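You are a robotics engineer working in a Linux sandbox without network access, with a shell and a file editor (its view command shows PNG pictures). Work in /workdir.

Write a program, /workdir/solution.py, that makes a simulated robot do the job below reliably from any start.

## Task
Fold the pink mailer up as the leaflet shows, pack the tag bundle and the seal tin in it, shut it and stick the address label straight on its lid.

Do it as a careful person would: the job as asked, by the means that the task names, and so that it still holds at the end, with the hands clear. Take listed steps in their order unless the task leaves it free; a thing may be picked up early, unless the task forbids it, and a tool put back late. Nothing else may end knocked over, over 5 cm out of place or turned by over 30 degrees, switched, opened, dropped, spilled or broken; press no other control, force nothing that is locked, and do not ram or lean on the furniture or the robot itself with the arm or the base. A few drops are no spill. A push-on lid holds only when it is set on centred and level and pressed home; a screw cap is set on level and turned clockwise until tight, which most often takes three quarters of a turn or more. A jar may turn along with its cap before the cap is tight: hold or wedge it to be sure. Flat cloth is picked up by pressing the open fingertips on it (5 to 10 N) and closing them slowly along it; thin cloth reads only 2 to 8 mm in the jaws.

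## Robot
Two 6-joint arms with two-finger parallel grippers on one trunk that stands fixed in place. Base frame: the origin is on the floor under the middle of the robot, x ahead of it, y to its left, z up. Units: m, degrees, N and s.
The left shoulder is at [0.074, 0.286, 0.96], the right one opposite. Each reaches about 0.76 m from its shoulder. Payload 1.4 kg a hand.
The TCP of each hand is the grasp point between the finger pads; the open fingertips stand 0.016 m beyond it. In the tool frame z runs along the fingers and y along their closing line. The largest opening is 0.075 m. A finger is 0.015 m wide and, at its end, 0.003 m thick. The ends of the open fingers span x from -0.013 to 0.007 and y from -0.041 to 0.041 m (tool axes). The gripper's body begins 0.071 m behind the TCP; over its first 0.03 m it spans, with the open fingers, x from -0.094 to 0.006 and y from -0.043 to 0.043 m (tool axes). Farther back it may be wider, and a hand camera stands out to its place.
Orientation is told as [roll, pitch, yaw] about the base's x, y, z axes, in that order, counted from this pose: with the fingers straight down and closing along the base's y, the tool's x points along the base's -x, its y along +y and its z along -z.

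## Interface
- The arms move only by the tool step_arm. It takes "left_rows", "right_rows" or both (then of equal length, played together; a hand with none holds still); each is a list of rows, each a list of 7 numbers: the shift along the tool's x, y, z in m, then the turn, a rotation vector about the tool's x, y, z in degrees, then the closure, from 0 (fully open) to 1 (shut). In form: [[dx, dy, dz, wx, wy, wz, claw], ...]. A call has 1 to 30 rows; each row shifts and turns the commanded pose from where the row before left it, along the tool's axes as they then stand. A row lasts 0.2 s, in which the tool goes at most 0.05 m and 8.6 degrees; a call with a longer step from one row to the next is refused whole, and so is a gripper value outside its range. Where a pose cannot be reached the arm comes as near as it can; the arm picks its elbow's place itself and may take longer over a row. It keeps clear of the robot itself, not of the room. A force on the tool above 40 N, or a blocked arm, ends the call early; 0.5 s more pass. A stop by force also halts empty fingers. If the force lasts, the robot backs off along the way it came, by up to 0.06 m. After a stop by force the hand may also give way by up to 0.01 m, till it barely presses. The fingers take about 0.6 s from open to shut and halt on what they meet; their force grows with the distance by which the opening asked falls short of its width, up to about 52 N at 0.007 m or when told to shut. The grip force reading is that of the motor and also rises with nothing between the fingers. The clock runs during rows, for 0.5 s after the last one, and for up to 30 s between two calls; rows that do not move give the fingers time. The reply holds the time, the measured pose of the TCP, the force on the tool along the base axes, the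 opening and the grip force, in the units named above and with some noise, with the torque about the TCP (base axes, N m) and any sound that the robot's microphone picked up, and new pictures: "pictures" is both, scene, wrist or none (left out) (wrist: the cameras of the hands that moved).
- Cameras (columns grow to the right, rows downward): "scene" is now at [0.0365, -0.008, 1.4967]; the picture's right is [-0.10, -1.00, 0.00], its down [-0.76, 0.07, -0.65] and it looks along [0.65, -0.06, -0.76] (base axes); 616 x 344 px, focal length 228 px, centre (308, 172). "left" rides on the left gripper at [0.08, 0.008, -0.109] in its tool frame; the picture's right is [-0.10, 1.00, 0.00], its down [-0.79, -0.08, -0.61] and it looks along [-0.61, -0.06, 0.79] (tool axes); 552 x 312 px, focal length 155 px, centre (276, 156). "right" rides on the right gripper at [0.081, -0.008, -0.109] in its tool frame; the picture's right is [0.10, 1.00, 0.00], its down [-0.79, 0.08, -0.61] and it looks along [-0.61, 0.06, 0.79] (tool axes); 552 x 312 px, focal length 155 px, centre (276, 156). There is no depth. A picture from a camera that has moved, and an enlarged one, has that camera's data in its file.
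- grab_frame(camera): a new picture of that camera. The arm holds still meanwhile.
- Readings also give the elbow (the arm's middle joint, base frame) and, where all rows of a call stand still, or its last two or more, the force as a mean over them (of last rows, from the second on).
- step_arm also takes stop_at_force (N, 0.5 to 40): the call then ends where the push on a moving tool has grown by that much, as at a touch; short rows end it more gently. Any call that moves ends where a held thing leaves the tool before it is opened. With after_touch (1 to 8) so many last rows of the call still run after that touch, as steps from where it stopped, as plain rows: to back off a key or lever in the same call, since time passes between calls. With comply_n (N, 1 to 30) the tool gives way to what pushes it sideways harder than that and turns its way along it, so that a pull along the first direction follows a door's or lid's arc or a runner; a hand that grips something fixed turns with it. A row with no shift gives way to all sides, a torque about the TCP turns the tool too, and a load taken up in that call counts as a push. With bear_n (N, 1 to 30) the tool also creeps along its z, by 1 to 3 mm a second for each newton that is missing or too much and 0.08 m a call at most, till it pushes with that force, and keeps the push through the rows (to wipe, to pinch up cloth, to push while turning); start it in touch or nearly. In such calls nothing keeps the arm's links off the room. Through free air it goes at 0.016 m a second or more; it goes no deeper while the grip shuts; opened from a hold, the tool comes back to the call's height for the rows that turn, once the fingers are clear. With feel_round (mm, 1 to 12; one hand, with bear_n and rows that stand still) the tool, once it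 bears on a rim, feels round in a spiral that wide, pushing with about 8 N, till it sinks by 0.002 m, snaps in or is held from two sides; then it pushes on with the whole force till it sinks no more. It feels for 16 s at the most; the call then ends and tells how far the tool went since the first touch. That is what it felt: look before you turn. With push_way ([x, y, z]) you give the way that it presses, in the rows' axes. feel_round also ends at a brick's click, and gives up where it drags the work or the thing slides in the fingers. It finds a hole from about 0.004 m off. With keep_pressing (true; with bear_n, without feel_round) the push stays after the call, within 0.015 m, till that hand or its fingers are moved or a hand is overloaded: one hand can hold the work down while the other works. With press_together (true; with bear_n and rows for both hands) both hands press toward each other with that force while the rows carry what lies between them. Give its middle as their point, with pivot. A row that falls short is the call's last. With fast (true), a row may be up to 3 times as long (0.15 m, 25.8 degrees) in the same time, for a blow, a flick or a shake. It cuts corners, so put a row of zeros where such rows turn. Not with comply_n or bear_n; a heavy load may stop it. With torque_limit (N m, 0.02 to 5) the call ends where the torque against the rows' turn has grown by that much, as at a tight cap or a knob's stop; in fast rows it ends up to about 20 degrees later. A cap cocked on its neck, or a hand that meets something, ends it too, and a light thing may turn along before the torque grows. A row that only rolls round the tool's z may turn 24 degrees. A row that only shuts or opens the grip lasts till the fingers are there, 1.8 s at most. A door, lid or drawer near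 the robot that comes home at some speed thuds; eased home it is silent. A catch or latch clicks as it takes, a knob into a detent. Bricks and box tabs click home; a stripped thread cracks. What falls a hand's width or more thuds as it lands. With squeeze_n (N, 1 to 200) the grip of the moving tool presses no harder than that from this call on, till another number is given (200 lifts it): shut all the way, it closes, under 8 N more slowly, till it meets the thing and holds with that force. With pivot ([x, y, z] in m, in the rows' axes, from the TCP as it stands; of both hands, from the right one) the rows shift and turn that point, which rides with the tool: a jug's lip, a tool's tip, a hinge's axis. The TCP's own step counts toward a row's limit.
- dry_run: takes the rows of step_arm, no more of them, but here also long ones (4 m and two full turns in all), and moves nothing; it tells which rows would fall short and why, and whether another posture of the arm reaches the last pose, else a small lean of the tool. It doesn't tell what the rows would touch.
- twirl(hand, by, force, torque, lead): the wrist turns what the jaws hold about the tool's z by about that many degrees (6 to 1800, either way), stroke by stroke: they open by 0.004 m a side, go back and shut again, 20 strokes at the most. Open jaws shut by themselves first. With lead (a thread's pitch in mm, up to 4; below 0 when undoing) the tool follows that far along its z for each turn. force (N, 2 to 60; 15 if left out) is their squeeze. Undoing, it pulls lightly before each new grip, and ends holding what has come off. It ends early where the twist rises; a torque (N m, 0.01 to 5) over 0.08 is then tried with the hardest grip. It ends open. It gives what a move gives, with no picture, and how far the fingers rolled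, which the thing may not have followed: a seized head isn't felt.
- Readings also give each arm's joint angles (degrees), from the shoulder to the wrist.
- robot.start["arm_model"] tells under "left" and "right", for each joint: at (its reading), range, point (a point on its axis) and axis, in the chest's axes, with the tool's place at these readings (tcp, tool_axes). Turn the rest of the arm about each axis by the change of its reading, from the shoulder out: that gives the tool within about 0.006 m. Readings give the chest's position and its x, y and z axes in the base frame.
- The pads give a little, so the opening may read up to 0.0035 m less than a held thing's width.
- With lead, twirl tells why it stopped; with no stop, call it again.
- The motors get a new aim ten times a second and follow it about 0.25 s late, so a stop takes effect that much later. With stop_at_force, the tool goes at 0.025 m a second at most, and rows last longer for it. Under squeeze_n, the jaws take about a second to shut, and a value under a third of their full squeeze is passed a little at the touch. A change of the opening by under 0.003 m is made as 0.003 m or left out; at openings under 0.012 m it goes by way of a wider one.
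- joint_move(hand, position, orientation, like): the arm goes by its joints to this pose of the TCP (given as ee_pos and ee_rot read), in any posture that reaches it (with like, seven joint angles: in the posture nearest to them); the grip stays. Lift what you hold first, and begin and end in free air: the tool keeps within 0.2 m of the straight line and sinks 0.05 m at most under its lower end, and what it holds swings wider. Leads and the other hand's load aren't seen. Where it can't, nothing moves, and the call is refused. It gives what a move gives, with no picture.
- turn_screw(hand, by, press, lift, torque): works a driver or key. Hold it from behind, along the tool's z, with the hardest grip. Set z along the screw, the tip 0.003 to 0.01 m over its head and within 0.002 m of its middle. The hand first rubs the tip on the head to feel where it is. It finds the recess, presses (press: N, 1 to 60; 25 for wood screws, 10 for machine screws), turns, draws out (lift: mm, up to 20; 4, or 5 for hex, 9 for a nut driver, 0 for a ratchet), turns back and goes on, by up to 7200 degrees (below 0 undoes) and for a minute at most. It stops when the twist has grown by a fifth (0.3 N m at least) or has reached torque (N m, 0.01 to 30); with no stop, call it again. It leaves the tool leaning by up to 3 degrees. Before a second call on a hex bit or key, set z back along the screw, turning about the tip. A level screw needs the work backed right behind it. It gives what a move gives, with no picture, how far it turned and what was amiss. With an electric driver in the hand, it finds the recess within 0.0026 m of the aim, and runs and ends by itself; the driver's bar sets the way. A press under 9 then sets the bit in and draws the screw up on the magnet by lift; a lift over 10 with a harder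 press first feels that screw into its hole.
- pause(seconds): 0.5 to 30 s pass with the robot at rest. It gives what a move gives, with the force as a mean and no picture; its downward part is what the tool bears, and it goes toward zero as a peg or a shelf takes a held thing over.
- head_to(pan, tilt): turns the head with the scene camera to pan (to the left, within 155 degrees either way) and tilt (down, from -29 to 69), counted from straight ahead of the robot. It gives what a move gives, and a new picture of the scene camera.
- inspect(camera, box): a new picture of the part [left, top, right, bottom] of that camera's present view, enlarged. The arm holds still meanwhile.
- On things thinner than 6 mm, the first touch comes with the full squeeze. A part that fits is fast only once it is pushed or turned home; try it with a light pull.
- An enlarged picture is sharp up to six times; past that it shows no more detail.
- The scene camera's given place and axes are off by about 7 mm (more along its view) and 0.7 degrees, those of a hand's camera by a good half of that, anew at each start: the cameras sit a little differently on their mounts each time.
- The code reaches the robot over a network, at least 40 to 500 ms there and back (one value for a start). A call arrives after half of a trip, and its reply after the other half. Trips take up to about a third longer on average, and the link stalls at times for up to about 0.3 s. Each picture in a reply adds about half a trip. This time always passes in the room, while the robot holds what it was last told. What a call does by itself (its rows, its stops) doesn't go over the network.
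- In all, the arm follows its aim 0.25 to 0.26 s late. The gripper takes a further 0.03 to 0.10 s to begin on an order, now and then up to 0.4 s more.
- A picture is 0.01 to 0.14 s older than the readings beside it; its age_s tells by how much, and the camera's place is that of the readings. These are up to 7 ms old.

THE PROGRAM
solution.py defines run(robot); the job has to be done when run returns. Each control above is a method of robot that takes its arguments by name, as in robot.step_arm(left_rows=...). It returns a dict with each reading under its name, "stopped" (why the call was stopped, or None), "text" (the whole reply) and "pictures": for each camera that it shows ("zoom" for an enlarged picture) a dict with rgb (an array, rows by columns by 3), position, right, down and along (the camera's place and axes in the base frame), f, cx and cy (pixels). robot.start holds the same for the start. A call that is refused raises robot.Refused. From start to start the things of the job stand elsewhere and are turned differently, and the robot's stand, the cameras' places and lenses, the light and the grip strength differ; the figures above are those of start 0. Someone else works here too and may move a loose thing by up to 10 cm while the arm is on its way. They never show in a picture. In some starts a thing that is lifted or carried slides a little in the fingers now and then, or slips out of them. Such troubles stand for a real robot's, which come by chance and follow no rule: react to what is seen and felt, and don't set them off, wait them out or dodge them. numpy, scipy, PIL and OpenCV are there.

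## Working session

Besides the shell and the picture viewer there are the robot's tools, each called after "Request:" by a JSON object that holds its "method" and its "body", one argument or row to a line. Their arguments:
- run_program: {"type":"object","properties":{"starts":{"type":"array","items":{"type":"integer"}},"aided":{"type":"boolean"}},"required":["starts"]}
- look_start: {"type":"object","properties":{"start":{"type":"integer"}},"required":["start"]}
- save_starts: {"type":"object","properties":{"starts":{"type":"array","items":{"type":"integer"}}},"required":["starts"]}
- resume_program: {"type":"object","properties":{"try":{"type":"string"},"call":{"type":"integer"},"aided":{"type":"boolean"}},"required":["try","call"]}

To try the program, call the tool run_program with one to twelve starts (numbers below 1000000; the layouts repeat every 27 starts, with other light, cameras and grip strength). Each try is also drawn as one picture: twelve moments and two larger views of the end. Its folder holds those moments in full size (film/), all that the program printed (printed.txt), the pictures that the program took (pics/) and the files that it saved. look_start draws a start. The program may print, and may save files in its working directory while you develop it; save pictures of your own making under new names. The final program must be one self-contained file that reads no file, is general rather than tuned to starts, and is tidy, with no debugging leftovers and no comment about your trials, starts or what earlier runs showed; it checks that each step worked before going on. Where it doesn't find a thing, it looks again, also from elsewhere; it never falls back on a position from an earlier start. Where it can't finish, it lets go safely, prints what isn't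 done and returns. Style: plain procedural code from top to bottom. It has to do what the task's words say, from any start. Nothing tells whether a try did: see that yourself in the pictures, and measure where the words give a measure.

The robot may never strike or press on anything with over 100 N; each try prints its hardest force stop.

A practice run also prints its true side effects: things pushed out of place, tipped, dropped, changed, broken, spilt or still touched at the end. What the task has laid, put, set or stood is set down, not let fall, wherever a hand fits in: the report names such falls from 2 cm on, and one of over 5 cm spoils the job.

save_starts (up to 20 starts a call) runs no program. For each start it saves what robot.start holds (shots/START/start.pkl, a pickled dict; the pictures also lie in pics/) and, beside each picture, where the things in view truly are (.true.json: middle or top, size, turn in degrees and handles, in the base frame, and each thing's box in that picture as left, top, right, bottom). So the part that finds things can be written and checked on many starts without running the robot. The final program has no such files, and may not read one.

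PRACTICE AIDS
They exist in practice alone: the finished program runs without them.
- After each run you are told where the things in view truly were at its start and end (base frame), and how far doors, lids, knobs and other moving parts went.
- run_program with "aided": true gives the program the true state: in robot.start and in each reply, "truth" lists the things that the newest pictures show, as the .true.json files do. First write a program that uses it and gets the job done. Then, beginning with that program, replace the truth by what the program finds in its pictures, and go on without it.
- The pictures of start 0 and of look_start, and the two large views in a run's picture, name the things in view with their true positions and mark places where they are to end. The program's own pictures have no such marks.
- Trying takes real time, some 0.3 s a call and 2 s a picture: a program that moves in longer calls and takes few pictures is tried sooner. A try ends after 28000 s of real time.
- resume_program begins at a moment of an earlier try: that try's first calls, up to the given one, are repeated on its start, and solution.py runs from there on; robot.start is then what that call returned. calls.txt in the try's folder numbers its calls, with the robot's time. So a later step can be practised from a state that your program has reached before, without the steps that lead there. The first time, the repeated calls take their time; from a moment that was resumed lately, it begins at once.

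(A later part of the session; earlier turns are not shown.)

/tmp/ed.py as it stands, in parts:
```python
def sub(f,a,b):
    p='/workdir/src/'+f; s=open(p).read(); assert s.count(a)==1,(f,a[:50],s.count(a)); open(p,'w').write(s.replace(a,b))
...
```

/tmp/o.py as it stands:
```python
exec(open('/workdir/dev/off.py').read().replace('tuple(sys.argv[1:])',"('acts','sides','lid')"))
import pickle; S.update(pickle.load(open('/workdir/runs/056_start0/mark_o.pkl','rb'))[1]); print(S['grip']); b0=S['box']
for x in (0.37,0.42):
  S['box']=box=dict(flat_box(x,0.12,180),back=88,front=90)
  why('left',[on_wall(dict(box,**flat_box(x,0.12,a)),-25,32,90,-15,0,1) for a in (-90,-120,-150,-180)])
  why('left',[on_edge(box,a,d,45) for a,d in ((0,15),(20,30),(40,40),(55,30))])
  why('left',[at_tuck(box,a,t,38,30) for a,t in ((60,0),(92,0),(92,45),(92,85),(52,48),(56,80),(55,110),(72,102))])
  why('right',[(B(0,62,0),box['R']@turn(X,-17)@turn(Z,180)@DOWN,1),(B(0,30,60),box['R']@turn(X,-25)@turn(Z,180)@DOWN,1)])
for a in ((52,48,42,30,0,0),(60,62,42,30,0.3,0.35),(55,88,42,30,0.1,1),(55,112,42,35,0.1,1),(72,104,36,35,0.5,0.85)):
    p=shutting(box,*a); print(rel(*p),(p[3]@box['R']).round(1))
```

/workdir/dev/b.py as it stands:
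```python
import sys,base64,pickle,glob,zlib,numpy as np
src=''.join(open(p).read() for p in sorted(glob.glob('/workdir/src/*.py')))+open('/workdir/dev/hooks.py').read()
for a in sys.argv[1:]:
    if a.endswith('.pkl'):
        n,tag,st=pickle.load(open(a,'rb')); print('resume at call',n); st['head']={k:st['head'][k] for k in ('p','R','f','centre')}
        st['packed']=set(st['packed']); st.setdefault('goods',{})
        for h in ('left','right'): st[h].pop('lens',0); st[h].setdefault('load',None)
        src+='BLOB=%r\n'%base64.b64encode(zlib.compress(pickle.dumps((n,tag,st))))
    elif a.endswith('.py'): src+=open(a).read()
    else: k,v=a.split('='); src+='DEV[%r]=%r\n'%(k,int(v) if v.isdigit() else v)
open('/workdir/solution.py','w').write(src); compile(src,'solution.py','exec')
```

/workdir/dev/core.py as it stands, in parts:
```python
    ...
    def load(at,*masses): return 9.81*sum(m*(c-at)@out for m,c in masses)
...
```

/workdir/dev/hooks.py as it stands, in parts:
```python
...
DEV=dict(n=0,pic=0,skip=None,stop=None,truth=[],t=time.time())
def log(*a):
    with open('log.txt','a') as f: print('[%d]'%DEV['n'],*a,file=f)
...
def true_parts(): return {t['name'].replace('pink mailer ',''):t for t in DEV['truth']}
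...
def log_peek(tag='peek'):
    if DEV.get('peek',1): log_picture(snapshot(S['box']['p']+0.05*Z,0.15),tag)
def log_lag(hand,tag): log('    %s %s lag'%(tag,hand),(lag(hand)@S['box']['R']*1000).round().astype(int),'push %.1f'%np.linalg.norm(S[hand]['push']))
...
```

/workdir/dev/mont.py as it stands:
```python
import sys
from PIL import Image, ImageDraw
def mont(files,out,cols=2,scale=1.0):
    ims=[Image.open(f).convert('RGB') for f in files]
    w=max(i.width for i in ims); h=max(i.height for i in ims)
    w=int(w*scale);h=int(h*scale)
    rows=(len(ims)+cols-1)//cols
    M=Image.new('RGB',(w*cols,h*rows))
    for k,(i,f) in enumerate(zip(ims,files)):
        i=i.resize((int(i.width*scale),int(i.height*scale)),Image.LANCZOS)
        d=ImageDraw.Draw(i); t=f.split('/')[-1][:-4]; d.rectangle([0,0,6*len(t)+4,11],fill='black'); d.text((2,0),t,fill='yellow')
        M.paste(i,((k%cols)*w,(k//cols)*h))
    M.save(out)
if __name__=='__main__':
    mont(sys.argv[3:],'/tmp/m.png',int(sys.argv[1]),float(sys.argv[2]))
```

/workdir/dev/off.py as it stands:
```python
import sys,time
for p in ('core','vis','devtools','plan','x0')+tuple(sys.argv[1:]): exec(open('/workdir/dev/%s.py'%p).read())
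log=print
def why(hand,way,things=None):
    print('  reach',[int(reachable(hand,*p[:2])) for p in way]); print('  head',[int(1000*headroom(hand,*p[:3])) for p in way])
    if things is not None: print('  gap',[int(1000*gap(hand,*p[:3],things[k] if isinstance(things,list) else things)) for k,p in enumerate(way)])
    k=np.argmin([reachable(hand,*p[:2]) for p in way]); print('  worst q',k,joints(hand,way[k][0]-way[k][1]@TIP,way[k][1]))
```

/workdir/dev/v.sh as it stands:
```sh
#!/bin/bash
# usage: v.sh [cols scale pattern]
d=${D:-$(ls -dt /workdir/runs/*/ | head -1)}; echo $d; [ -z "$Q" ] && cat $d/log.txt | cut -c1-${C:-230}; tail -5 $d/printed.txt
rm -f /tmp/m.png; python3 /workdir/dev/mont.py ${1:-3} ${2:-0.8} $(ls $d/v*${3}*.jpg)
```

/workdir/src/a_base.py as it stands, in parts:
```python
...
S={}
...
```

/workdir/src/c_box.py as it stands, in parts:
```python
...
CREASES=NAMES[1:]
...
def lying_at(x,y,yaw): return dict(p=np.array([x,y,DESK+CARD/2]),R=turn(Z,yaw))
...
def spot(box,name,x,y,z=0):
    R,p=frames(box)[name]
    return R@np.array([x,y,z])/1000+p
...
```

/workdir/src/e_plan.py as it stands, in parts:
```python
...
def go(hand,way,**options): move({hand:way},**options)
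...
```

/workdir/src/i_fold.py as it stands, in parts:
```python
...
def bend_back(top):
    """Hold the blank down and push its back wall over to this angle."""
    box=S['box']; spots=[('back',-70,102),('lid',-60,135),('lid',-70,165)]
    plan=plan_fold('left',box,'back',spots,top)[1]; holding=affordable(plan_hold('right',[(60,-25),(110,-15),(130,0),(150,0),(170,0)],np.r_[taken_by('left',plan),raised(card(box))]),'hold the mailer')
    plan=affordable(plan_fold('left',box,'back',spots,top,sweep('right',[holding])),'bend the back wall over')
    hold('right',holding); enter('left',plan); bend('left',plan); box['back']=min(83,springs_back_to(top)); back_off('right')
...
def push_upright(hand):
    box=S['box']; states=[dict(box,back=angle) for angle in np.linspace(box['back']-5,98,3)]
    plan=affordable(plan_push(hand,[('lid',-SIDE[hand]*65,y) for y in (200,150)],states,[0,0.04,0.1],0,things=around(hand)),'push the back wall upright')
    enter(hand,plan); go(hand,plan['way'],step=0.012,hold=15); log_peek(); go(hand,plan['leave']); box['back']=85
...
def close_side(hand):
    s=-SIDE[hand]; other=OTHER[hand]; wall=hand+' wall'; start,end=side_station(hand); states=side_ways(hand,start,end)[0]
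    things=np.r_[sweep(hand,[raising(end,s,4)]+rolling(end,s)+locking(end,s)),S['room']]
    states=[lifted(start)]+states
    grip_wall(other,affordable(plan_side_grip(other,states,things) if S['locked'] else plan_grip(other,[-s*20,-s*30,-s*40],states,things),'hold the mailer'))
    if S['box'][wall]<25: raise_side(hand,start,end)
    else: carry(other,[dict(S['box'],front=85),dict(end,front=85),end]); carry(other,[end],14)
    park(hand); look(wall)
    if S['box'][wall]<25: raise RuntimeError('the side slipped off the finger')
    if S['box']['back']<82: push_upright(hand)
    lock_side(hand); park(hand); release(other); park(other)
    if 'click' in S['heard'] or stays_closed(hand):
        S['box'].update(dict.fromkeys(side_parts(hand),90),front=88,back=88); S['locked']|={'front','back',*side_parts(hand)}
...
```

```bash
cd /workdir && cat dev/hooks.py dev/o.py dev/ed.py; cat runs/083_start2/log.txt | cut -c1-170 | grep -v '^  \+[~^F]\|sight' | tail -75
```

```text
import pickle,base64,time,os,traceback,sys
from PIL import Image
np.set_printoptions(precision=3,suppress=True,linewidth=190)
DEV=dict(n=0,pic=0,skip=None,stop=None,truth=[],t=time.time())
def log(*a):
    with open('log.txt','a') as f: print('[%d]'%DEV['n'],*a,file=f)
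def log_if(c,*a):
    if c: log(*a)
class Counted:
    def __init__(s,robot): s._r=robot; s.start=robot.start; s.Refused=robot.Refused
    def __getattr__(s,name):
        def call(**kw):
            r=getattr(s._r,name)(**kw); DEV['n']+=1
            if isinstance(r,dict):
                if 'truth' in r and r.get('pictures'): DEV['truth']=r['truth']
                for l in r['text'].split('\n'):
                    if 'heard' in l: log('  SOUND',l)
                open('raw.txt','a').write('[%d] %s %s\n'%(DEV['n'],name,[l[:150] for l in r['text'].split('\n') if not re.match('(left|right|chest|head|t:)',l)]))
                if r.get('stopped'): log('  stopped:',r['stopped'][:90])
            return r
        return call
SHORT={n:''.join(w[0] for w in n.split()).upper() if ' ' in n else n for n in CREASES}; SHORT.update({'left wing':'LG','right wing':'RG'})
TN={'front':'front wall','back':'back wall','lid':'lid','tuck':'tuck flap'}
for w in HANDS: TN.update({w+' front ear':w+' front ear',w+' back ear':w+' back ear',w+' wall':w+' outer wall',w+' rim':w+' wall top',w+' lining':w+' inner wall',w+' wing':w+' lid wing'})
def true_parts(): return {t['name'].replace('pink mailer ',''):t for t in DEV['truth']}
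def true_text(box=None):
    T=true_parts(); s=''
    if 'pink mailer' in T: m=T['pink mailer']; s+='T(%d %d %d %d t%d) '%(*[round(1000*v) for v in m['centre']],m['yaw'],m['tilt'])
    for n in CREASES:
        t=T[TN[n]]['now'] if TN[n] in T else None; e=box[n] if box else None
        if (n in S['locked'] and box) or max(abs(t or 0),abs(e or 0))<3: continue
        s+=' %s %s'%(SHORT[n],'?' if t is None else '%.0f'%t)+('' if e is None or (t is not None and abs(e-t)<3.5) else '/%.0f'%e)
    return s
def save(im,tag):
    DEV['pic']+=1; Image.fromarray(np.ascontiguousarray(im)).save('v%03d_%03d_%s.jpg'%(DEV['n'],DEV['pic'],tag),quality=88)
def light(cam): return {k:cam[k] for k in ('p','R','f','centre','rgb','robot') if k in cam}
def log_picture(cam,tag,box=None):
    im=np.array(cam['rgb'])
    if box:
        for u in visible_borders(box,cam)[1][::2]: cv2.circle(im,tuple(np.round(u).astype(int)),1,(0,255,0),-1)
    save(im,tag)
    if tag!='look': log('   ',tag,true_text())
def log_look(cam,guesses,ranges,tilt,quality):
    b=S['box']; log('  look (%d %d %d t%d) %.2f'%(*(b['p'][:2]*1000).round(),round(heading(b['R'])),round(tilt_of(b)),quality['share']),true_text(b)); log_picture(cam,'look',b)
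    pickle.dump(dict(cam=light(cam),guesses=guesses,ranges=ranges,tilt=tilt,locked=set(S['locked']),truth=DEV['truth'],box=b),open('look%03d.pkl'%DEV['n'],'wb'))
def log_peek(tag='peek'):
    if DEV.get('peek',1): log_picture(snapshot(S['box']['p']+0.05*Z,0.15),tag)
def log_lag(hand,tag): log('    %s %s lag'%(tag,hand),(lag(hand)@S['box']['R']*1000).round().astype(int),'push %.1f'%np.linalg.norm(S[hand]['push']))
def log_survey(cam):
    T=true_parts(); L=S['label']; t=T.get('address label'); log('survey label',L['p'][:2],round(heading(L['R'])),'%.2f'%L['score'],t and (t['centre'][:2],t['yaw']),'edge',S['edge'][0][1].round(3),S['edge'][1].round(3))
    if S['left']['flaws'] is not USUAL_FLAWS:
        im=np.array(cam['rgb']); z=snapshot(placed(L,np.array([0,-0.08,-0.04])),0.16); pickle.dump(dict(cam=light(cam),zoom=light(z),truth=DEV['truth'],box=S['box'],label=L),open('survey.pkl','wb'))
        for u in project(cam,S['room'][:,:3]): cv2.circle(im,tuple(np.round(u).astype(int)),1,(255,0,0),-1)
        cv2.line(im,*[tuple(project(cam,S['edge'][0]*S['edge'][1]+np.cross(Z,S['edge'][0])*y+Z*DESK).astype(int)) for y in (-0.3,0.4)],(0,255,255)); save(im,'room')
def log_sight(name,cam,thing):
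    t=true_parts().get(name); log('  sight',name,(thing['p']*1000).round(),round(heading(thing['R'])),'%.2f'%thing['score'],t and ((np.array(t['centre'])*1000).round(),t['yaw'],t['tilt']))
    im=np.array(cam['rgb'])
    for u in project(cam,goods_balls(name,thing)[:,:3]-0.012*Z) if name in GOODS else project(cam,placed(thing,block((-30,0,30),(-42.5,0,42.5),[0]))): cv2.circle(im,tuple(np.round(np.clip(u,-999,9999)).astype(int)),1,(255,0,0),-1)
    save(im,'sight'); pickle.dump(dict(cam=light(cam),name=name,thing=thing,truth=DEV['truth'],label=S['label'],box=S['box']),open('sight%03d.pkl'%DEV['n'],'wb'))
def log_label(tag):
    cam=snapshot(S['box']['p']+0.06*Z,0.11); save(cam['rgb'],tag); T=true_parts(); t,m=T.get('address label'),T.get('pink mailer')
    if t and m: log('  LABEL',tag,((np.array(t['centre'])-m['centre'])@turn(Z,m['yaw'])*1000).round(),'yaw',wrapped(t['yaw']-m['yaw'],180),'tilt',t['tilt'],t.get('foot_top_z'))
def log_flaws(views,before,flaws,count):
    log('flaws',count,flaws['left'][10:13]*1000,flaws['right'][10:13]*1000); pickle.dump(dict(views=[dict(v,cam=light(v['cam'])) for v in views],box=before),open('views.pkl','wb'))
def step(tag,action,*a,**k):
    if DEV['skip']:
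        if DEV['skip']!=tag: return
        DEV['skip']=None
    st={k:v for k,v in S.items() if k not in('robot','reply')}; st['reply']={k:v for k,v in S['reply'].items() if k not in ('pictures','truth')}
    pickle.dump((DEV['n'],tag,st),open('mark_%s.pkl'%tag,'wb')); log('#### %s  t=%.0f real=%.0f'%(tag,S['reply'].get('t',0),time.time()-DEV['t']))
    if DEV['stop']==tag: raise KeyboardInterrupt
    action(*a,**k)
def run(robot):
    robot=Counted(robot)
    if 'BLOB' in globals():
        import zlib
        DEV['n'],DEV['skip'],st=pickle.loads(zlib.decompress(base64.b64decode(BLOB))); S.update(st,robot=robot); S['head']['rgb']=np.zeros((344,616,3),'u1')
    else: begin(robot)
    try: globals().get('experiment',dev_job)(); log('FINISHED real=%.0f'%(time.time()-DEV['t']))
    except KeyboardInterrupt: log('HALT')
    except Exception: log('FAILED',traceback.format_exc()[-(90 if 'could not' in traceback.format_exc()[-90:] else 700):])
def dev_job():
    for f in ('fold_up','pack_up','shut_up','label_up'):
        if f in globals(): globals()[f]()
_insist=insist
def insist(what,done,action,*a,**k):
    if DEV.get('once',1) and 'slide' not in what and 'turn' not in what: k['tries']=DEV.get('once',1)
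    _insist(what,done,action,*a,**k)
import sys,time,pickle,glob,json,os
from PIL import Image
for p in sorted(glob.glob('/workdir/src/*.py')): exec(compile(open(p).read(),p,'exec'))
np.set_printoptions(precision=3,suppress=True,linewidth=190)
log=print
def mark(*a): pass
def draw(box,cam,k=1):
    im=cv2.resize(np.ascontiguousarray(cam['rgb']),None,fx=k,fy=k,interpolation=cv2.INTER_CUBIC)
    for u in visible_borders(box,cam)[1]: cv2.circle(im,tuple(np.round((u+0.5)*k-0.5).astype(int)),1,(0,255,0),-1)
    return im
def sheet(ims,cols,path='/tmp/m.png',scale=1):
    ims=list(ims); ims+=[ims[0]*0]*(-len(ims)%cols); im=np.vstack([np.hstack(ims[k:k+cols]) for k in range(0,len(ims),cols)]); Image.fromarray(cv2.resize(im,None,fx=scale,fy=scale,interpolation=cv2.INTER_AREA)).save(path)
def why(hand,way,things=None):
    print('  reach',[int(reachable(hand,*p[:2])) for p in way]); print('  head',[int(1000*headroom(hand,*p[:3])) for p in way])
    if things is not None: print('  gap',[int(1000*gap(hand,*p[:3],things[k] if isinstance(things,list) else things)) for k,p in enumerate(way)])
    k=np.argmin([reachable(hand,*p[:2]) for p in way]); print('  worst q',k,joints(hand,way[k][0]-way[k][1]@TIP,way[k][1]))
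def log_if(*a): pass
def restore(f):
    n,tag,st=pickle.load(open(f,'rb')); S.update(st)
def rel(p,R,*_): return '(%d,%d,%d l%d,%d x%d,%d,%d)'%(*((p-S['box']['p'])@S['box']['R']*1000),*(-R[:,2]@S['box']['R']*10)[:2].round(),*(R[:,0]@S['box']['R']*10).round())
def pic(f):
    j=json.load(open(f[:-4]+'.json')); j['rgb']=np.array(Image.open(f).convert('RGB')); return camera(j)
def sub(f,a,b):
    p='/workdir/src/'+f; s=open(p).read(); assert s.count(a)==1,(f,a[:50],s.count(a)); open(p,'w').write(s.replace(a,b))
def redef(f,name,text):
    import re
    p='/workdir/src/'+f; s=open(p).read(); m=re.search(r'^def %s\(.*?(?=^\S|\Z)'%name,s,re.S|re.M); assert m,name
    open(p,'w').write(s[:m.start()]+text.lstrip('\n')+s[m.end():])
[265] hold the front wall cost 2.1
[265] fold the left front ear cost 0.1
[269] grip right front [ 0.025 -0.088  0.   ] opening 0.0013
[275]     bend left lag [-4  6  0] push 1.5
[276]     peek T(424 133 751 -83 t0)  front 80 back 74 RFE 81 RBE 79 LFE 137 LBE 81 LG 12
[284]   look (431 141 -81 t0) 0.85 T(440 137 751 -81 t0)  front 46 back ?/77 lid 8/0 RFE ?/84 RBE ?/78 LFE 80 LBE 81 LG 12
[284] #### sleft  t=683 real=861
[284] == close the left side
[284] close the left side cost 0.0
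[284] hold the mailer cost 6.7
[289] grip right front [ 0.02  -0.088  0.   ] opening 0.0017
[291]     peek T(403 148 774 -90 t23)  front 65 back 75 lid 7 RFE 81 RBE 79 LFE 80 LBE 81
[301]   look (390 142 -91 t0) 0.81 T(399 138 751 -92 t0)  front 89 back 75/82 lid 7/0 RFE 81 RBE 79 LFE 85 LBE 81 LW 38
[310]     peek T(399 139 751 -92 t0)  front 89 back 76 RFE 81 RBE 79 LFE 90 LBE 94 LW 90 LR 44 LL 76 LG 12
[312]     peek T(399 139 751 -92 t0)  front 89 back 76 RFE 81 RBE 79 LFE 90 LBE 93 LW 90 LR 46 LL 80 LG 12
[313]   stopped: stopped in row 6 (left hand): the held thing left the tool; the commanded pose is now the 
[315]     peek T(400 139 751 -92 t0)  front 89 back 78 RFE 81 RBE 79 LFE 90 LBE 90 LW 90 LR 40 LL 114 LG 12
[316]   stopped: stopped in row 9 (left hand): the held thing left the tool; the commanded pose is now the 
[320]   stopped: stopped in row 4 (left hand): the held thing left the tool; the commanded pose is now the 
[324]   stopped: stopped in row 3 (left hand): the held thing left the tool; the commanded pose is now the 
[326] heard 
[327]     peek T(402 142 751 -91 t0)  front 88 back 82 RFE 81 RBE 79 LFE 90 LBE 90 LW 90 LR 55 LL 124 LG 8
[335]   look (403 150 -89 t0) 0.82 T(412 147 751 -89 t0)  front 52 back ?/84 lid 7/0 RFE ?/85 RBE ?/78 LFE 80 LBE 81 LW 51 LR 30/16 LL 73/89 LG 8/0
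[336]   look (403 150 -88 t0) 0.82 T(412 147 751 -89 t0)  front 52 back ?/86 lid 7/0 RFE ?/88 RBE ?/78 LFE 80 LBE 81 LW 51 LR 30/16 LL 73/89 LG 8/0
[336] == close the left side
[336] close the left side cost 0.0
[336] hold the mailer cost 6.7
[340] grip right front [ 0.02  -0.088  0.   ] opening 0.0013
[343]   look (384 151 -89 t0) 0.79 T(393 146 752 -90 t1)  front 89 back 80/83 lid 7/0 RFE 81 RBE 79 LFE 87 LBE 81 LW 49/53 LR ?/14 LL 73/87
[349]     peek T(393 145 751 -91 t0)  front 90 back 79 RFE 81 RBE 79 LFE 89 LBE 89 LW 88 LR 35 LL 96 LG 8
[351]     peek T(393 145 751 -91 t0)  front 90 back 79 RFE 81 RBE 79 LFE 89 LBE 89 LW 88 LR 44 LL 90 LG 8
[352]   stopped: stopped in row 6 (left hand): the held thing left the tool; the commanded pose is now the 
[354]     peek T(394 145 751 -91 t0)  front 90 back 80 RFE 81 RBE 79 LFE 90 LBE 90 LW 90 LR 43 LL 115 LG 8
[358]   stopped: stopped in row 4 (left hand): the held thing left the tool; the commanded pose is now the 
[362]   stopped: stopped in row 3 (left hand): the held thing left the tool; the commanded pose is now the 
[364] heard 
[365]     peek T(395 145 752 -90 t1)  front 90 back 82 RFE 81 RBE 79 LFE 90 LBE 90 LW 90 LR 55 LL 125 LG 8
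[373]   look (403 150 -89 t0) 0.84 T(411 147 751 -90 t0)  front 52 back ?/84 lid 7/0 RFE ?/84 RBE ?/78 LFE 81 LBE 81/87 LW 51 LR 30/46 LL 73/60 LG 8/0
[374]   look (403 150 -89 t0) 0.85 T(411 147 751 -90 t0)  front 52 back ?/86 lid 7/0 RFE ?/86 RBE ?/78 LFE 81/85 LBE 81 LW 51 LR 30/45 LL 73/61 LG 8/0
[374] == close the left side
[374] close the left side cost 0.0
[374] hold the mailer cost 6.7
[378] grip right front [ 0.02  -0.088  0.   ] opening 0.0013
[381]   look (385 151 -89 t0) 0.78 T(393 146 752 -90 t1)  front 90 back 79 lid 7/0 RFE 81 RBE 79 LFE 87 LBE 81/85 LW 49 LR ?/41 LL 73/61 LG ?/8
[381] push the back wall upright cost 0.6
[386]     peek T(393 146 751 -90 t0)  front 90 back 90 lid 13 RFE 81 RBE 79 LFE 87 LR 30 LL 74 LG 6
[393]     peek T(393 145 751 -90 t0)  front 90 back 82 RFE 81 RBE 79 LFE 89 LBE 89 LW 86 LR 34 LL 97 LG 10
[395]     peek T(393 145 751 -90 t0)  front 90 back 83 RFE 81 RBE 79 LFE 89 LBE 89 LW 86 LR 40 LL 93 LG 10
[396]   stopped: stopped in row 5 (left hand): the held thing left the tool; the commanded pose is now the 
[398]     peek T(394 146 751 -90 t0)  front 90 back 83 RFE 81 RBE 79 LFE 90 LBE 89 LW 89 LR 45 LL 112 LG 9
[402]   stopped: stopped in row 4 (left hand): the held thing left the tool; the commanded pose is now the 
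[406]   stopped: stopped in row 4 (left hand): the held thing left the tool; the commanded pose is now the 
[408] heard 
[409]     peek T(396 147 752 -90 t0)  front 89 back 83 RFE 81 RBE 79 LFE 90 LBE 90 LW 90 LR 56 LL 124 LG 9
[417]   look (402 151 -89 t0) 0.83 T(411 148 751 -89 t0)  front 52 back ?/84 lid 6/0 RFE ?/84 RBE ?/78 LFE 81 LBE 81/107 LW 51 LR 30/18 LL 73/87 LG 9
[418]   look (402 151 -89 t0) 0.84 T(411 148 751 -89 t0)  front 52 back ?/86 lid 6/0 RFE ?/87 RBE ?/78 LFE 81 LBE 81/107 LW 51 LR 30/18 LL 73/87 LG 9/0
[418] == close the left side
[418] close the left side cost 0.0
[418] hold the mailer cost 6.7
[422] grip right front [ 0.02  -0.088  0.   ] opening 0.0013
[425]   look (385 156 -89 t0) 0.81 T(394 151 752 -90 t0)  front 89 back 80/85 lid 6/0 RFE 81 RBE 79 LFE 86 LBE 81/95 LW 49/53 LR ?/16 LL 73/86
[431]     peek T(395 150 751 -91 t0)  front 89 back 79 RFE 81 RBE 79 LFE 89 LBE 89 LW 88 LR 34 LL 97 LG 9
[433]     peek T(395 150 751 -91 t0)  front 89 back 80 RFE 81 RBE 79 LFE 89 LBE 89 LW 88 LR 44 LL 90 LG 9
[434]   stopped: stopped in row 5 (left hand): the held thing left the tool; the commanded pose is now the 
[436]     peek T(395 150 751 -90 t0)  front 89 back 80 RFE 81 RBE 79 LFE 90 LBE 90 LW 90 LR 44 LL 113 LG 9
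[437]   stopped: stopped in row 9 (left hand): the held thing left the tool; the commanded pose is now the 
[441]   stopped: stopped in row 3 (left hand): the held thing left the tool; the commanded pose is now the 
[445]   stopped: stopped in row 4 (left hand): the held thing left the tool; the commanded pose is now the 
[447] heard 
[448]     peek T(396 151 751 -90 t0)  front 89 back 82 RFE 81 RBE 79 LFE 90 LBE 90 LW 90 LR 56 LL 124 LG 9
[456]   look (403 155 -89 t0) 0.83 T(411 151 751 -89 t0)  front 53 back ?/86 lid 6/0 RFE ?/87 RBE ?/78 LFE 81 LBE 81 LW 51/48 LR 30/70 LL 74/36 LG 9/0
[457]   look (403 155 -89 t0) 0.81 T(411 151 751 -89 t0)  front 53 back ?/85 lid 6/0 RFE ?/88 RBE ?/78 LFE 81 LBE 81 LW 51 LR 30/65 LL 74/42 LG 9/0
[457] FAILED         ^^^^^^^^^^^^^^^^^^^^^^^^^^^^^^^^^^^^^
RuntimeError: could not close the left side
```

```bash
cd /workdir && grep -h -B8 'heard ' runs/0[5-7]*/log.txt | grep 'peek\|heard [a-z]*:' | cut -c1-150 | tail -40; ls runs/083_start2/v3[012]*; python3 dev/mont.py 2 0.9 runs/083_start2/v310* runs/083_start2/v312* runs/083_start2/v315* runs/083_start2/v327*
```

```text
[272]     peek T(418 181 751 -99 t0)  front 46 back 69 RFE 78 RBE 80 LFE 80 LBE 81
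[278]     peek T(418 181 751 -99 t0)  front 46 RFE 78 RBE 80 LFE 80 LBE 81
[283]     peek T(428 152 751 -86 t0)  front 46 back 69 RFE 78 LFE 78 LBE 81
[285]     peek T(430 148 751 -85 t0)  front 44 back 69 RFE 78 LFE 88 LBE 81
[273]     peek T(390 146 774 -91 t23)  front 66 back 69 RFE 78 RBE 79 LFE 80 LBE 81
[279]     peek T(389 138 751 -93 t0)  front 90 back 69 RFE 78 RBE 79 LFE 88 LBE 81 LW 57 LR 12 LL 6
[284]     peek T(389 138 751 -93 t0)  front 90 back 69 RFE 78 RBE 79 LFE 90 LBE 92 LW 90 LR 21 LL 96
[286]     peek T(389 138 751 -93 t0)  front 90 back 70 RFE 78 RBE 79 LFE 101 LBE 90 LW 91 LR 21 LL 111
[290]     peek T(391 140 751 -92 t0)  front 90 back 92 lid 10 RFE 79 RBE 80 LFE 86 LBE 88 LG 11
[300]     peek T(391 140 751 -92 t0)  front 89 back 82 RFE 79 RBE 80 LFE 90 LBE 94 LW 90 LR 79 LL 45 LG 11
[302]     peek T(391 140 751 -92 t0)  front 89 back 84 RFE 79 RBE 80 LFE 89 LBE 89 LW 88 LR 91 LL 41 LG 9
[305]     peek T(391 140 751 -93 t0)  front 89 back 86 RFE 79 RBE 80 LFE 90 LBE 91 LW 90 LR 98 LL 59 LG 12
[311] heard heard: click, click
[326]     peek T(383 146 869 -91 t0)  front 89 back 87 RFE 79 RBE 80 LFE 90 LBE 90 LW 90 LR 90 LL 91 LG 9
[346]     peek T(379 147 751 -91 t0)  front 87 RFE 90 RBE 90 RW 90 RR 104 RL 17 LFE 90 LBE 90 LW 90 LR 90 LL 91
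[348]     peek T(379 147 751 -91 t0)  front 87 RFE 90 RBE 90 RW 90 RR 105 RL 22 LFE 90 LBE 90 LW 90 LR 90 LL 91
[351]     peek T(379 147 751 -91 t0)  front 87 RFE 90 RBE 90 RW 90 RR 104 RL 55 LFE 90 LBE 90 LW 90 LR 90 LL 91
[346]     peek T(379 145 751 -90 t0)  front 87 RFE 90 RBE 90 RW 90 RR 102 RL 18 LW 90 LR 90 LL 91 LG 9
[348]     peek T(379 145 751 -90 t0)  front 87 RFE 90 RBE 90 RW 90 RR 104 RL 23 LW 90 LR 90 LL 91 LG 9
[351]     peek T(379 145 751 -91 t0)  front 87 back 87 RFE 90 RBE 90 RW 90 RR 104 RL 54 LW 90 LR 90 LL 91 LG 9
[358] heard heard: click, click
runs/083_start2/v301_032_look.jpg
runs/083_start2/v310_033_peek.jpg
runs/083_start2/v312_034_peek.jpg
runs/083_start2/v315_035_peek.jpg
runs/083_start2/v327_036_peek.jpg
```

View /tmp/m.png

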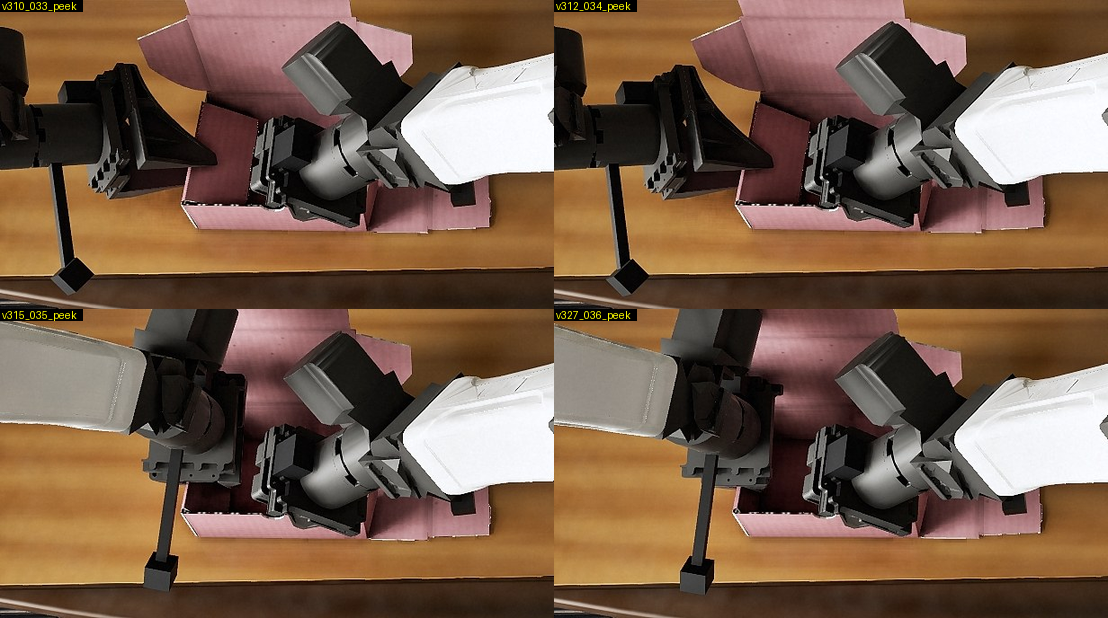

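```bash
cd /workdir && for s in 2 3; do echo "--- $s"; cat runs/083_start$s/log.txt | cut -c1-150 | grep -v '^  \+[~^F]\|sight\|held thing\|nudge\| cost [0-4]\.' | sed -n '1,62p'; done
```

```text
--- 2
[0] #### ready  t=0 real=0
[6] survey label [ 0.463 -0.246] 76 1.35 ([0.459, -0.259], 75.0) edge 0.018 0.243
[7] head [ 0.159  0.421 -0.948 -0.221  0.228 -0.536] {'agreeing': 208, 'share': 0.8156862745098039, 'doubt': array([0.001, 0.   , 0.001, 0.309, 0.261,
[70]   look (399 106 -115 t0) 0.91 T(400 95 751 -115 t0) 
[70] flaws 10 [-2.971 -5.658  3.029] [0.111 2.604 1.614]
[71] head [-7.399 -7.097 -1.234 -0.242  0.228 -0.467] {'agreeing': 206, 'share': 0.8142292490118577, 'doubt': array([0.001, 0.   , 0.001, 0.31 , 0.263
[73] survey label [ 0.453 -0.253] 76 1.35 ([0.459, -0.259], 75.0) edge 0.012 0.234
[75]   look (391 98 -115 t0) 0.95 T(400 95 751 -115 t0) 
[75] #### back  t=117 real=114
[75] == lift the lid
[75] == slide the blank to the desk's edge
[87]   look (316 64 -100 t0) 0.93 T(323 61 751 -100 t0)  RFE ?/8
[87] == slide the blank to the desk's edge
[100]   look (303 92 -83 t0) 0.92 T(311 90 751 -84 t0) 
[100] == slide the blank to the desk's edge
[112]   look (303 130 -90 t0) 0.87 T(311 128 751 -91 t0) 
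[119] tilted [-2.322 -0.429  2.788 13.609]
[119]     seesaw T(307 130 768 -89 t14)  front -4
[119]     seesaw right lag [ 0  0 -2] push 1.5
[121] tilted [-0.312  2.606  0.901 24.291]
[121]     seesaw T(302 131 780 -89 t25)  front -4
[121]     seesaw right lag [0 0 0] push 1.5
[125] grip left left wing [-0.098  0.182  0.   ] opening 0.0013
[126]     peek T(303 132 779 -88 t24)  front -6 LG 28
[131]   look (384 118 -79 t-4) 0.83 T(391 116 757 -79 t4)  back 6/18 lid 8/0 RFE ?/8 LG 24
[134]     hold right lag [ 1  0 -4] push 15.0
[137]     peek T(391 117 752 -78 t1)  back 71 LG 25
[145]   look (384 119 -78 t0) 0.88 T(392 116 751 -79 t0)  back ?/33 LG 12/27
[145] #### half  t=277 real=320
[145] == raise the back wall
[150]     hold right lag [-1 -1  6] push 15.0
[155]     bend left lag [ 1  1 -1] push 1.5
[156]     peek T(392 116 759 -79 t4)  back 108 lid 4 LG 12
[161]   look (383 119 -78 t0) 0.91 T(392 117 751 -79 t0)  back ?/56 LG 12/26
[161] #### front  t=324 real=383
[161] == raise the front wall
[167]   look (407 124 -78 t51) 0.89 T(414 121 795 -79 t52)  back ?/49 LG 12
[171] opening 0.001
[172]     peek T(395 118 792 -79 t47)  front 43 back 48
[174]     peek T(398 127 758 -81 t7)  front 83 back 50
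[178]   look (404 132 -80 t0) 0.92 T(411 129 751 -80 t0)  front 46 back ?/56 LG 12/26
[178] #### over  t=371 real=442
[178] == stand the back wall up
[183]     hold right lag [-5 -5  5] push 15.0
[188]     bend left lag [1 3 3] push 1.5
[189]     peek T(411 129 751 -81 t0)  front 46
[194]   look (402 132 -80 t0) 0.87 T(411 129 751 -81 t0)  front 46 back ?/37 LG 8/13
[194] == stand the back wall up
[199]     hold right lag [-1 -5  5] push 15.0
[204]     bend left lag [3 1 5] push 1.5
[205]     peek T(411 129 751 -81 t0)  front 45 lid 20 RBE -10 LBE -10 LG 12
[210]   look (403 132 -80 t0) 0.91 T(411 129 751 -81 t0)  front 45 back ?/87 lid 9/0 LG 12
[210] #### bright  t=475 real=571
[210] == fold the right back ear
[215]     hold left lag [1 2 0] push 14.0
[221]     bend right lag [ 4 -6 -9] push 1.5
[222]     peek T(410 129 751 -81 t0)  front 45 back 73 lid 8 RBE 136
[228]   look (402 133 -80 t0) 0.92 T(410 129 751 -81 t0)  front 45 back ?/76 lid 8/0 RBE ?/79 LG 12
[228] #### bleft  t=528 real=635
[228] == fold the left back ear
[228] prop the back wall cost 5.1
[233]     hold right lag [0 0 2] push 14.0
--- 3
[0] #### ready  t=0 real=0
[6] survey label [ 0.437 -0.3  ] -166 1.45 ([0.428, -0.303], -165.0) edge 0.006 0.254
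[7] head [-5.809 -2.711  9.56   0.334  0.133  0.198] {'agreeing': 254, 'share': 1.0, 'doubt': array([0.001, 0.   , 0.001, 0.232, 0.164, 0.11 ])}
[70]   look (448 179 -89 t0) 0.98 T(440 185 751 -89 t0) 
[70] flaws 10 [-3.922  0.057  6.751] [0.322 0.699 3.047]
[71] head [-1.667 -4.155  9.136  0.394  0.134 -0.786] {'agreeing': 256, 'share': 1.0, 'doubt': array([0.001, 0.   , 0.001, 0.231, 0.162, 0.109])}
[73] survey label [ 0.433 -0.306] -167 1.45 ([0.428, -0.303], -165.0) edge -0.013 0.253
[75]   look (452 178 -90 t0) 0.99 T(440 185 751 -89 t0) 
[75] #### back  t=135 real=128
[75] == lift the lid
[75] == slide the blank to the desk's edge
[88]   look (354 178 -89 t0) 0.86 T(341 184 751 -89 t0) 
[88] == slide the blank to the desk's edge
[100]   look (322 153 -87 t0) 0.87 T(310 158 751 -86 t0) 
[107] tilted [ 0.211 -1.144  1.082 17.371]
[107]     seesaw T(305 158 773 -87 t19)  front -4
[107]     seesaw right lag [1 2 1] push 1.5
[111] grip left left wing [-0.098  0.182  0.   ] opening 0.0011
[112]     peek T(305 158 771 -86 t17)  front -6 LG 28
[117]   look (383 137 -80 t-2) 0.68 T(370 143 757 -79 t4)  back 6/21 lid 9/0 LW 0/8 LG 25
[122]     hold right lag [ 2  0 -1] push 15.0
[125]     peek T(370 145 752 -78 t1)  back 70 lid 4 LG 25
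[133]   look (383 138 -79 t0) 0.82 T(371 144 751 -79 t0)  back ?/35 LG 12/26
[133] #### half  t=280 real=317
[133] == raise the back wall
[137]     hold right lag [-1  0  4] push 15.0
[142]     bend left lag [-1  3  2] push 1.5
[143]     peek T(371 144 761 -79 t5)  lid 3 LG 16
[148]   look (384 138 -80 t0) 0.83 T(371 144 751 -79 t0)  front 1/-7 back ?/58 LG 12/26
[148] #### front  t=328 real=381
[148] == raise the front wall
[154]   look (406 142 -80 t52) 0.94 T(394 149 796 -79 t53)  back ?/52 LG 12
[158] opening 0.0011
[159]     peek T(379 146 791 -79 t46)  front 43 back 51
[161]     peek T(381 146 755 -79 t3)  front 86 back 51
[165]   look (409 143 -78 t0) 0.85 T(396 150 751 -78 t0)  front 48 back ?/54 LG 12/26
[165] #### over  t=379 real=445
[165] == stand the back wall up
[170]     hold right lag [-2  1  4] push 15.0
[175]     bend left lag [1 4 5] push 1.5
[176]     peek T(395 150 751 -78 t0)  front 48
[181]   look (408 143 -79 t0) 0.78 T(395 150 751 -78 t0)  front 48 back ?/49 lid ?/-12 LG 8/27
[181] == stand the back wall up
[184]     hold right lag [-3  2  5] push 15.0
[189]     bend left lag [0 4 3] push 1.5
[190]     peek T(396 150 751 -78 t0)  front 48
[195]   look (408 143 -79 t0) 0.82 T(396 150 751 -78 t0)  front 48 back ?/31 lid ?/-14 LG 8/0
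[195] == stand the back wall up
[195] bend the back wall over cost 15.5
[198]     hold right lag [-2  1  4] push 15.0
[201] !! reach left [0.506 0.235 0.743] 22.456987679032054 0.0005922758401176627
[203]     bend left lag [ 5  4 15] push 3.6
[204]     peek T(360 134 752 -66 t1)  back 65 LG 10
[209]   look (372 128 -67 t0) 0.69 T(360 135 751 -66 t0)  front ?/48 back 37/43 lid 0/-9 LG 11/0
[209] == stand the back wall up
[214]     hold right lag [-2  1  4] push 15.0
[220]     bend left lag [ 0  2 -2] push 2.5
[221]     peek T(360 135 751 -66 t0)  lid 10 RBE -5 LBE -5 LG 12
[226]   look (371 128 -66 t0) 0.67 T(360 135 751 -66 t0)  front ?/49 back 81 LG 12
[226] #### bright  t=594 real=716
[226] == fold the right back ear
[226] prop the back wall cost 6.6
```

```bash
cd /workdir && python3 dev/mont.py 3 0.62 runs/083_start2/v178* runs/083_start2/v189* runs/083_start2/v194* runs/083_start3/v165* runs/083_start3/v176* runs/083_start3/v181* runs/083_start3/v190* runs/083_start3/v195* runs/083_start3/v204*
```

```text
(no output)
```

View /tmp/m.png

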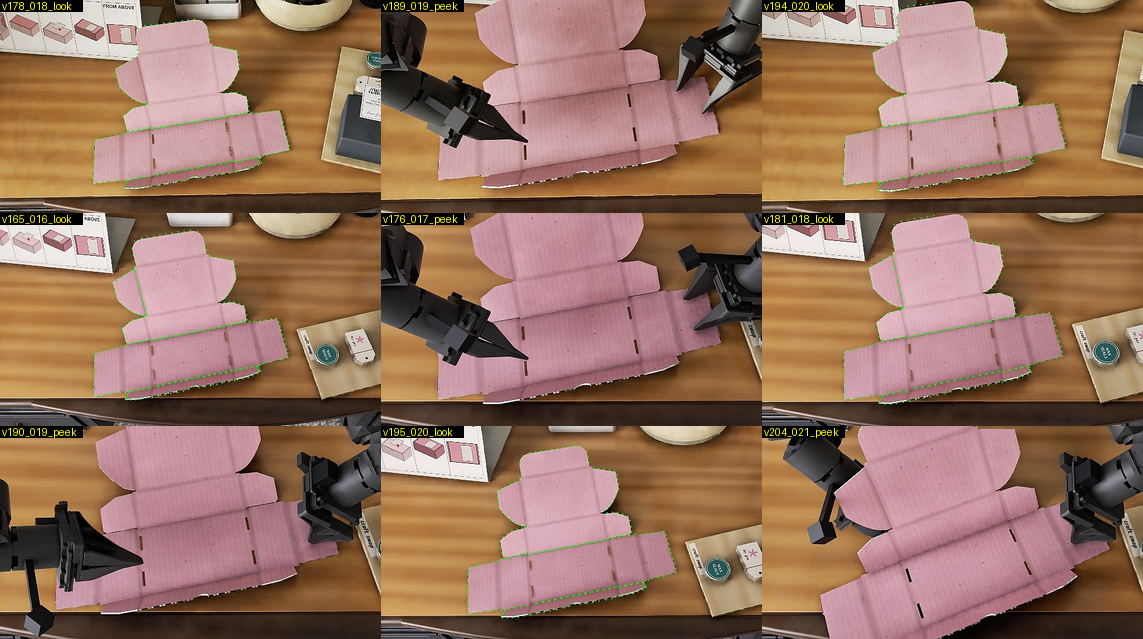

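```bash
cd /workdir && cat > /tmp/x.py <<'E'
def bend(hand,plan):
    log_peek()
    for st in plan['way']:
        log('st',((st[0]-S['box']['p'])@S['box']['R']*1000).round(),(st[1][:,2]@S['box']['R']).round(2),(st[1][:,0]@S['box']['R']).round(2))
        go(hand,st,step=0.012,hold=1); log_lag(hand,'b'); log_peek()
    raise KeyboardInterrupt
E
python3 dev/b.py runs/083_start3/mark_over.pkl /tmp/x.py
```

```text
resume at call 165
```

Request:
{"method": "resume_program", "body": {
  "try": "083_start3",
  "call": 165,
  "aided": true
}}

```text
start 3: the program ran to its end; ended at 421 s after 23 calls; force stops 0; side effects: swap box right inner is still touched; picture: runs/084_start3/film.png
truly, at the start (base frame, m): pink mailer middle [0.44, 0.185, 0.751], turned -89.0 degrees; tag bundle middle [0.405, -0.216, 0.768], turned -165.0 degrees; pink mailer inside top [0.444, 0.185, 0.752], turned -89.0 degrees; seal tin middle [0.386, -0.141, 0.767], turned -165.0 degrees; address label middle [0.428, -0.303, 0.834], turned -165.0 degrees; pink mailer right front ear middle [0.359, 0.076, 0.751], turned to -0.0 degrees (shut 90.0, open 0.0); pink mailer front wall middle [0.356, 0.184, 0.751], turned to 0.0 degrees (shut 90.0, open 0.0); pink mailer right outer wall middle [0.442, 0.07, 0.751], turned to -0.0 degrees (shut 90.0, open 0.0); pink mailer right wall top middle [0.443, 0.039, 0.751], turned to 0.0 degrees (shut 90.0, open 0.0); swap goods board middle [0.417, -0.259, 0.754], turned -165.0 degrees; pink mailer left front ear middle [0.355, 0.292, 0.751], turned to -0.0 degrees (shut 90.0, open 0.0); pink mailer right inner wall middle [0.443, 0.008, 0.751], turned to 0.0 degrees (shut 90.0, open 0.0); pink mailer left outer wall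 middle [0.438, 0.3, 0.751], turned to -0.0 degrees (shut 90.0, open 0.0); label feeder middle [0.439, -0.342, 0.796], turned -165.0 degrees; pink mailer right back ear middle [0.526, 0.079, 0.751], turned to 0.0 degrees (shut 90.0, open 0.0); pink mailer back wall middle [0.525, 0.187, 0.751], turned to -0.0 degrees (shut 90.0, open 0.0)
truly, at the end (base frame, m): pink mailer middle [0.396, 0.15, 0.751], turned -78.0 degrees; tag bundle middle [0.405, -0.216, 0.768], turned -165.0 degrees; pink mailer inside top [0.4, 0.151, 0.752], turned -78.0 degrees; seal tin middle [0.386, -0.141, 0.767], turned -165.0 degrees; address label middle [0.428, -0.303, 0.834], turned -165.0 degrees; pink mailer right inner wall middle [0.433, -0.023, 0.751], turned to 0.2 degrees (shut 90.0, open 0.0); pink mailer right wall top middle [0.427, 0.007, 0.751], turned to -0.2 degrees (shut 90.0, open 0.0); pink mailer left front ear middle [0.3, 0.239, 0.771], turned to -0.0 degrees (shut 90.0, open 0.0); pink mailer right outer wall middle [0.42, 0.037, 0.751], turned to 0.0 degrees (shut 90.0, open 0.0); pink mailer left outer wall middle [0.371, 0.262, 0.751], turned to 0.2 degrees (shut 90.0, open 0.0); pink mailer front wall middle [0.322, 0.134, 0.772], turned to 47.7 degrees (shut 90.0, open 0.0); pink mailer left wall top middle [0.365, 0.293, 0.751], turned to -0.0 degrees (shut 90.0, open 0.0); pink mailer right back ear middle [0.495, 0.061, 0.768], turned to 0.3 degrees (shut 90.0, open 0.0); pink mailer right front ear middle [0.346, 0.028, 0.772], turned to 1.2 degrees (shut 90.0, open 0.0); pink mailer left inner wall middle [0.358, 0.323, 0.751], turned to -0.0 degrees (shut 90.0, open 0.0); pink mailer left back ear middle [0.449, 0.272, 0.767], turned to 0.0 degrees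 (shut 90.0, open 0.0)
truly, parts that move: pink mailer right front ear turns from 90 (shut) to 0 (open) degrees: -0 at the start, -0 to 2.5 on the way, 1.2 at the end; pink mailer front wall turns from 90 (shut) to 0 (open) degrees: 0 at the start, -6.5 to 86.1 on the way, 47.7 at the end; pink mailer right outer wall turns from 90 (shut) to 0 (open) degrees: -0 at the start, -0 to 1.8 on the way, 0 at the end; pink mailer right wall top turns from 90 (shut) to 0 (open) degrees: 0 at the start, -0.2 to 1.6 on the way, -0.2 at the end; pink mailer left front ear turns from 90 (shut) to 0 (open) degrees: -0 at the start, -0 to -0 on the way, -0 at the end; pink mailer right inner wall turns from 90 (shut) to 0 (open) degrees: 0 at the start, 0 to 1.5 on the way, 0.2 at the end; pink mailer left outer wall turns from 90 (shut) to 0 (open) degrees: -0 at the start, -0.3 to 0.6 on the way, 0.2 at the end; pink mailer right back ear turns from 90 (shut) to 0 (open) degrees: 0 at the start, -1.4 to 1.1 on the way, 0.3 at the end
```

```bash
cd /workdir && C=170 dev/v.sh 4 0.6
```

```text
/workdir/runs/084_start3/
[165] #### over  t=379 real=387
[165] == stand the back wall up
[165] hold the mailer cost 3.1
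[165] bend the back wall over cost 0.7
[170]     hold right lag [-3  1  4] push 15.0
[174]     peek T(396 150 751 -78 t0)  back 27 LG 13
[174] st [-70. 129.  82.] [ 0.79 -0.05 -0.62] [ 0.45 -0.64  0.62]
[175]     b left lag [0 1 6] push 0.0
[176]     peek T(396 150 751 -78 t0)  back 30 LG 13
[176] st [-70. 101. 100.] [ 0.79 -0.05 -0.62] [ 0.45 -0.64  0.62]
[177]     b left lag [0 3 6] push 0.5
[178]     peek T(396 150 751 -78 t0)  back 37 LG 14
[178] st [-70.  69. 108.] [ 0.62 -0.13 -0.78] [ 0.56 -0.62  0.55]
[179]     b left lag [0 6 7] push 1.0
[180]     peek T(396 150 751 -78 t0)  back 37 LG 14
[180] st [-70.  37. 108.] [ 0.62 -0.13 -0.78] [ 0.56 -0.62  0.55]
[181]     b left lag [0 9 7] push 1.5
[182]     peek T(396 150 751 -78 t0)  back 37 LG 14
[182] st [-70.   7.  97.] [ 0.62 -0.13 -0.78] [ 0.56 -0.62  0.55]
[183]     b left lag [1 8 7] push 1.5
[184]     peek T(396 150 751 -78 t0)  front 48 back 37
[184] st [-70. -20.  79.] [ 0.62 -0.13 -0.78] [ 0.56 -0.62  0.55]
[185]     b left lag [2 7 7] push 1.5
[186]     peek T(396 150 751 -78 t0)  front 48
[186] st [-70. -39.  54.] [ 0.62 -0.13 -0.78] [ 0.56 -0.62  0.55]
[187]     b left lag [2 6 7] push 1.5
[188]     peek T(396 150 751 -78 t0)  front 48
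[188] HALT
```

View /tmp/m.png

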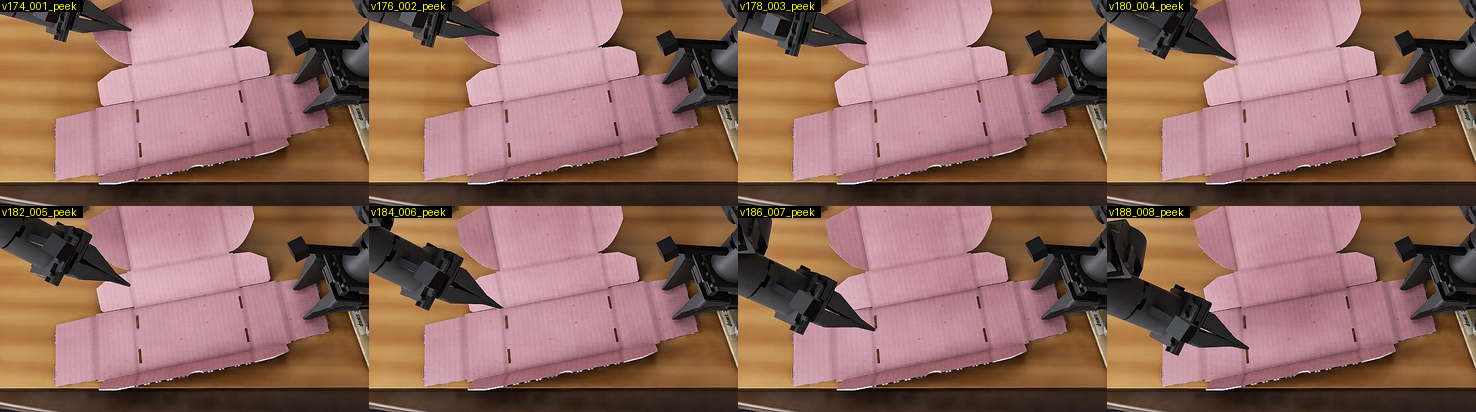

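```bash
cd /workdir && cat > /tmp/e.py <<'E'
exec(open('/workdir/dev/ed.py').read())
sub('i_fold.py',"""    box=S['box']; spots=[('back',-70,102)""","""    box=S['box']; box['left wing']=0; spots=[('back',-70,102)""")
sub('i_fold.py',"if S['box']['back']<82: push_upright(hand)","if not S['locked']: push_upright(hand)")
s=open('/workdir/dev/hooks.py').read()
s=s.replace("""def true_parts(): return {t['name'].replace('pink mailer ',''):t for t in DEV['truth']}""","""def true_parts():
    T={t['name'].replace('pink mailer ',''):t for t in DEV['truth']}; m=T.get('pink mailer')
    if m and 'back wall' not in T and m['tilt']<3:
        kids=[n for n in ('left back ear','right back ear') if n in T]
        if kids:
            b=dict(lying_at(*m['centre'][:2],m['yaw']),**dict.fromkeys(CREASES,0)); b.update({n:T[n]['now'] for n in kids})
            def off(a): return sum((spot(dict(b,back=a),n,(109.4 if 'right' in n else -109.4),85.3)[2]-T[n]['centre'][2])**2+((spot(dict(b,back=a),n,(109.4 if 'right' in n else -109.4),85.3)-T[n]['centre'])@b['R'][:,1])**2 for n in kids)
            T['back wall']=dict(now=min(range(0,180),key=off)+0.01)
    return T""")
open('/workdir/dev/hooks.py','w').write(s)
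E
python3 /tmp/e.py; python3 - <<'E'
import pickle
d=pickle.load(open('/workdir/runs/083_start2/look210.pkl','rb'))
for t in d['truth']: print(t['name'],t['centre'],t.get('now'))
E
python3 dev/b.py runs/083_start2/mark_sleft.pkl stop=tag
```

```text
pink mailer [0.411, 0.129, 0.751] None
tag bundle [0.546, -0.283, 0.768] None
resume at call 284Traceback (most recent call last):
  File "<stdin>", line 3, in <module>
KeyError: 'centre'
```

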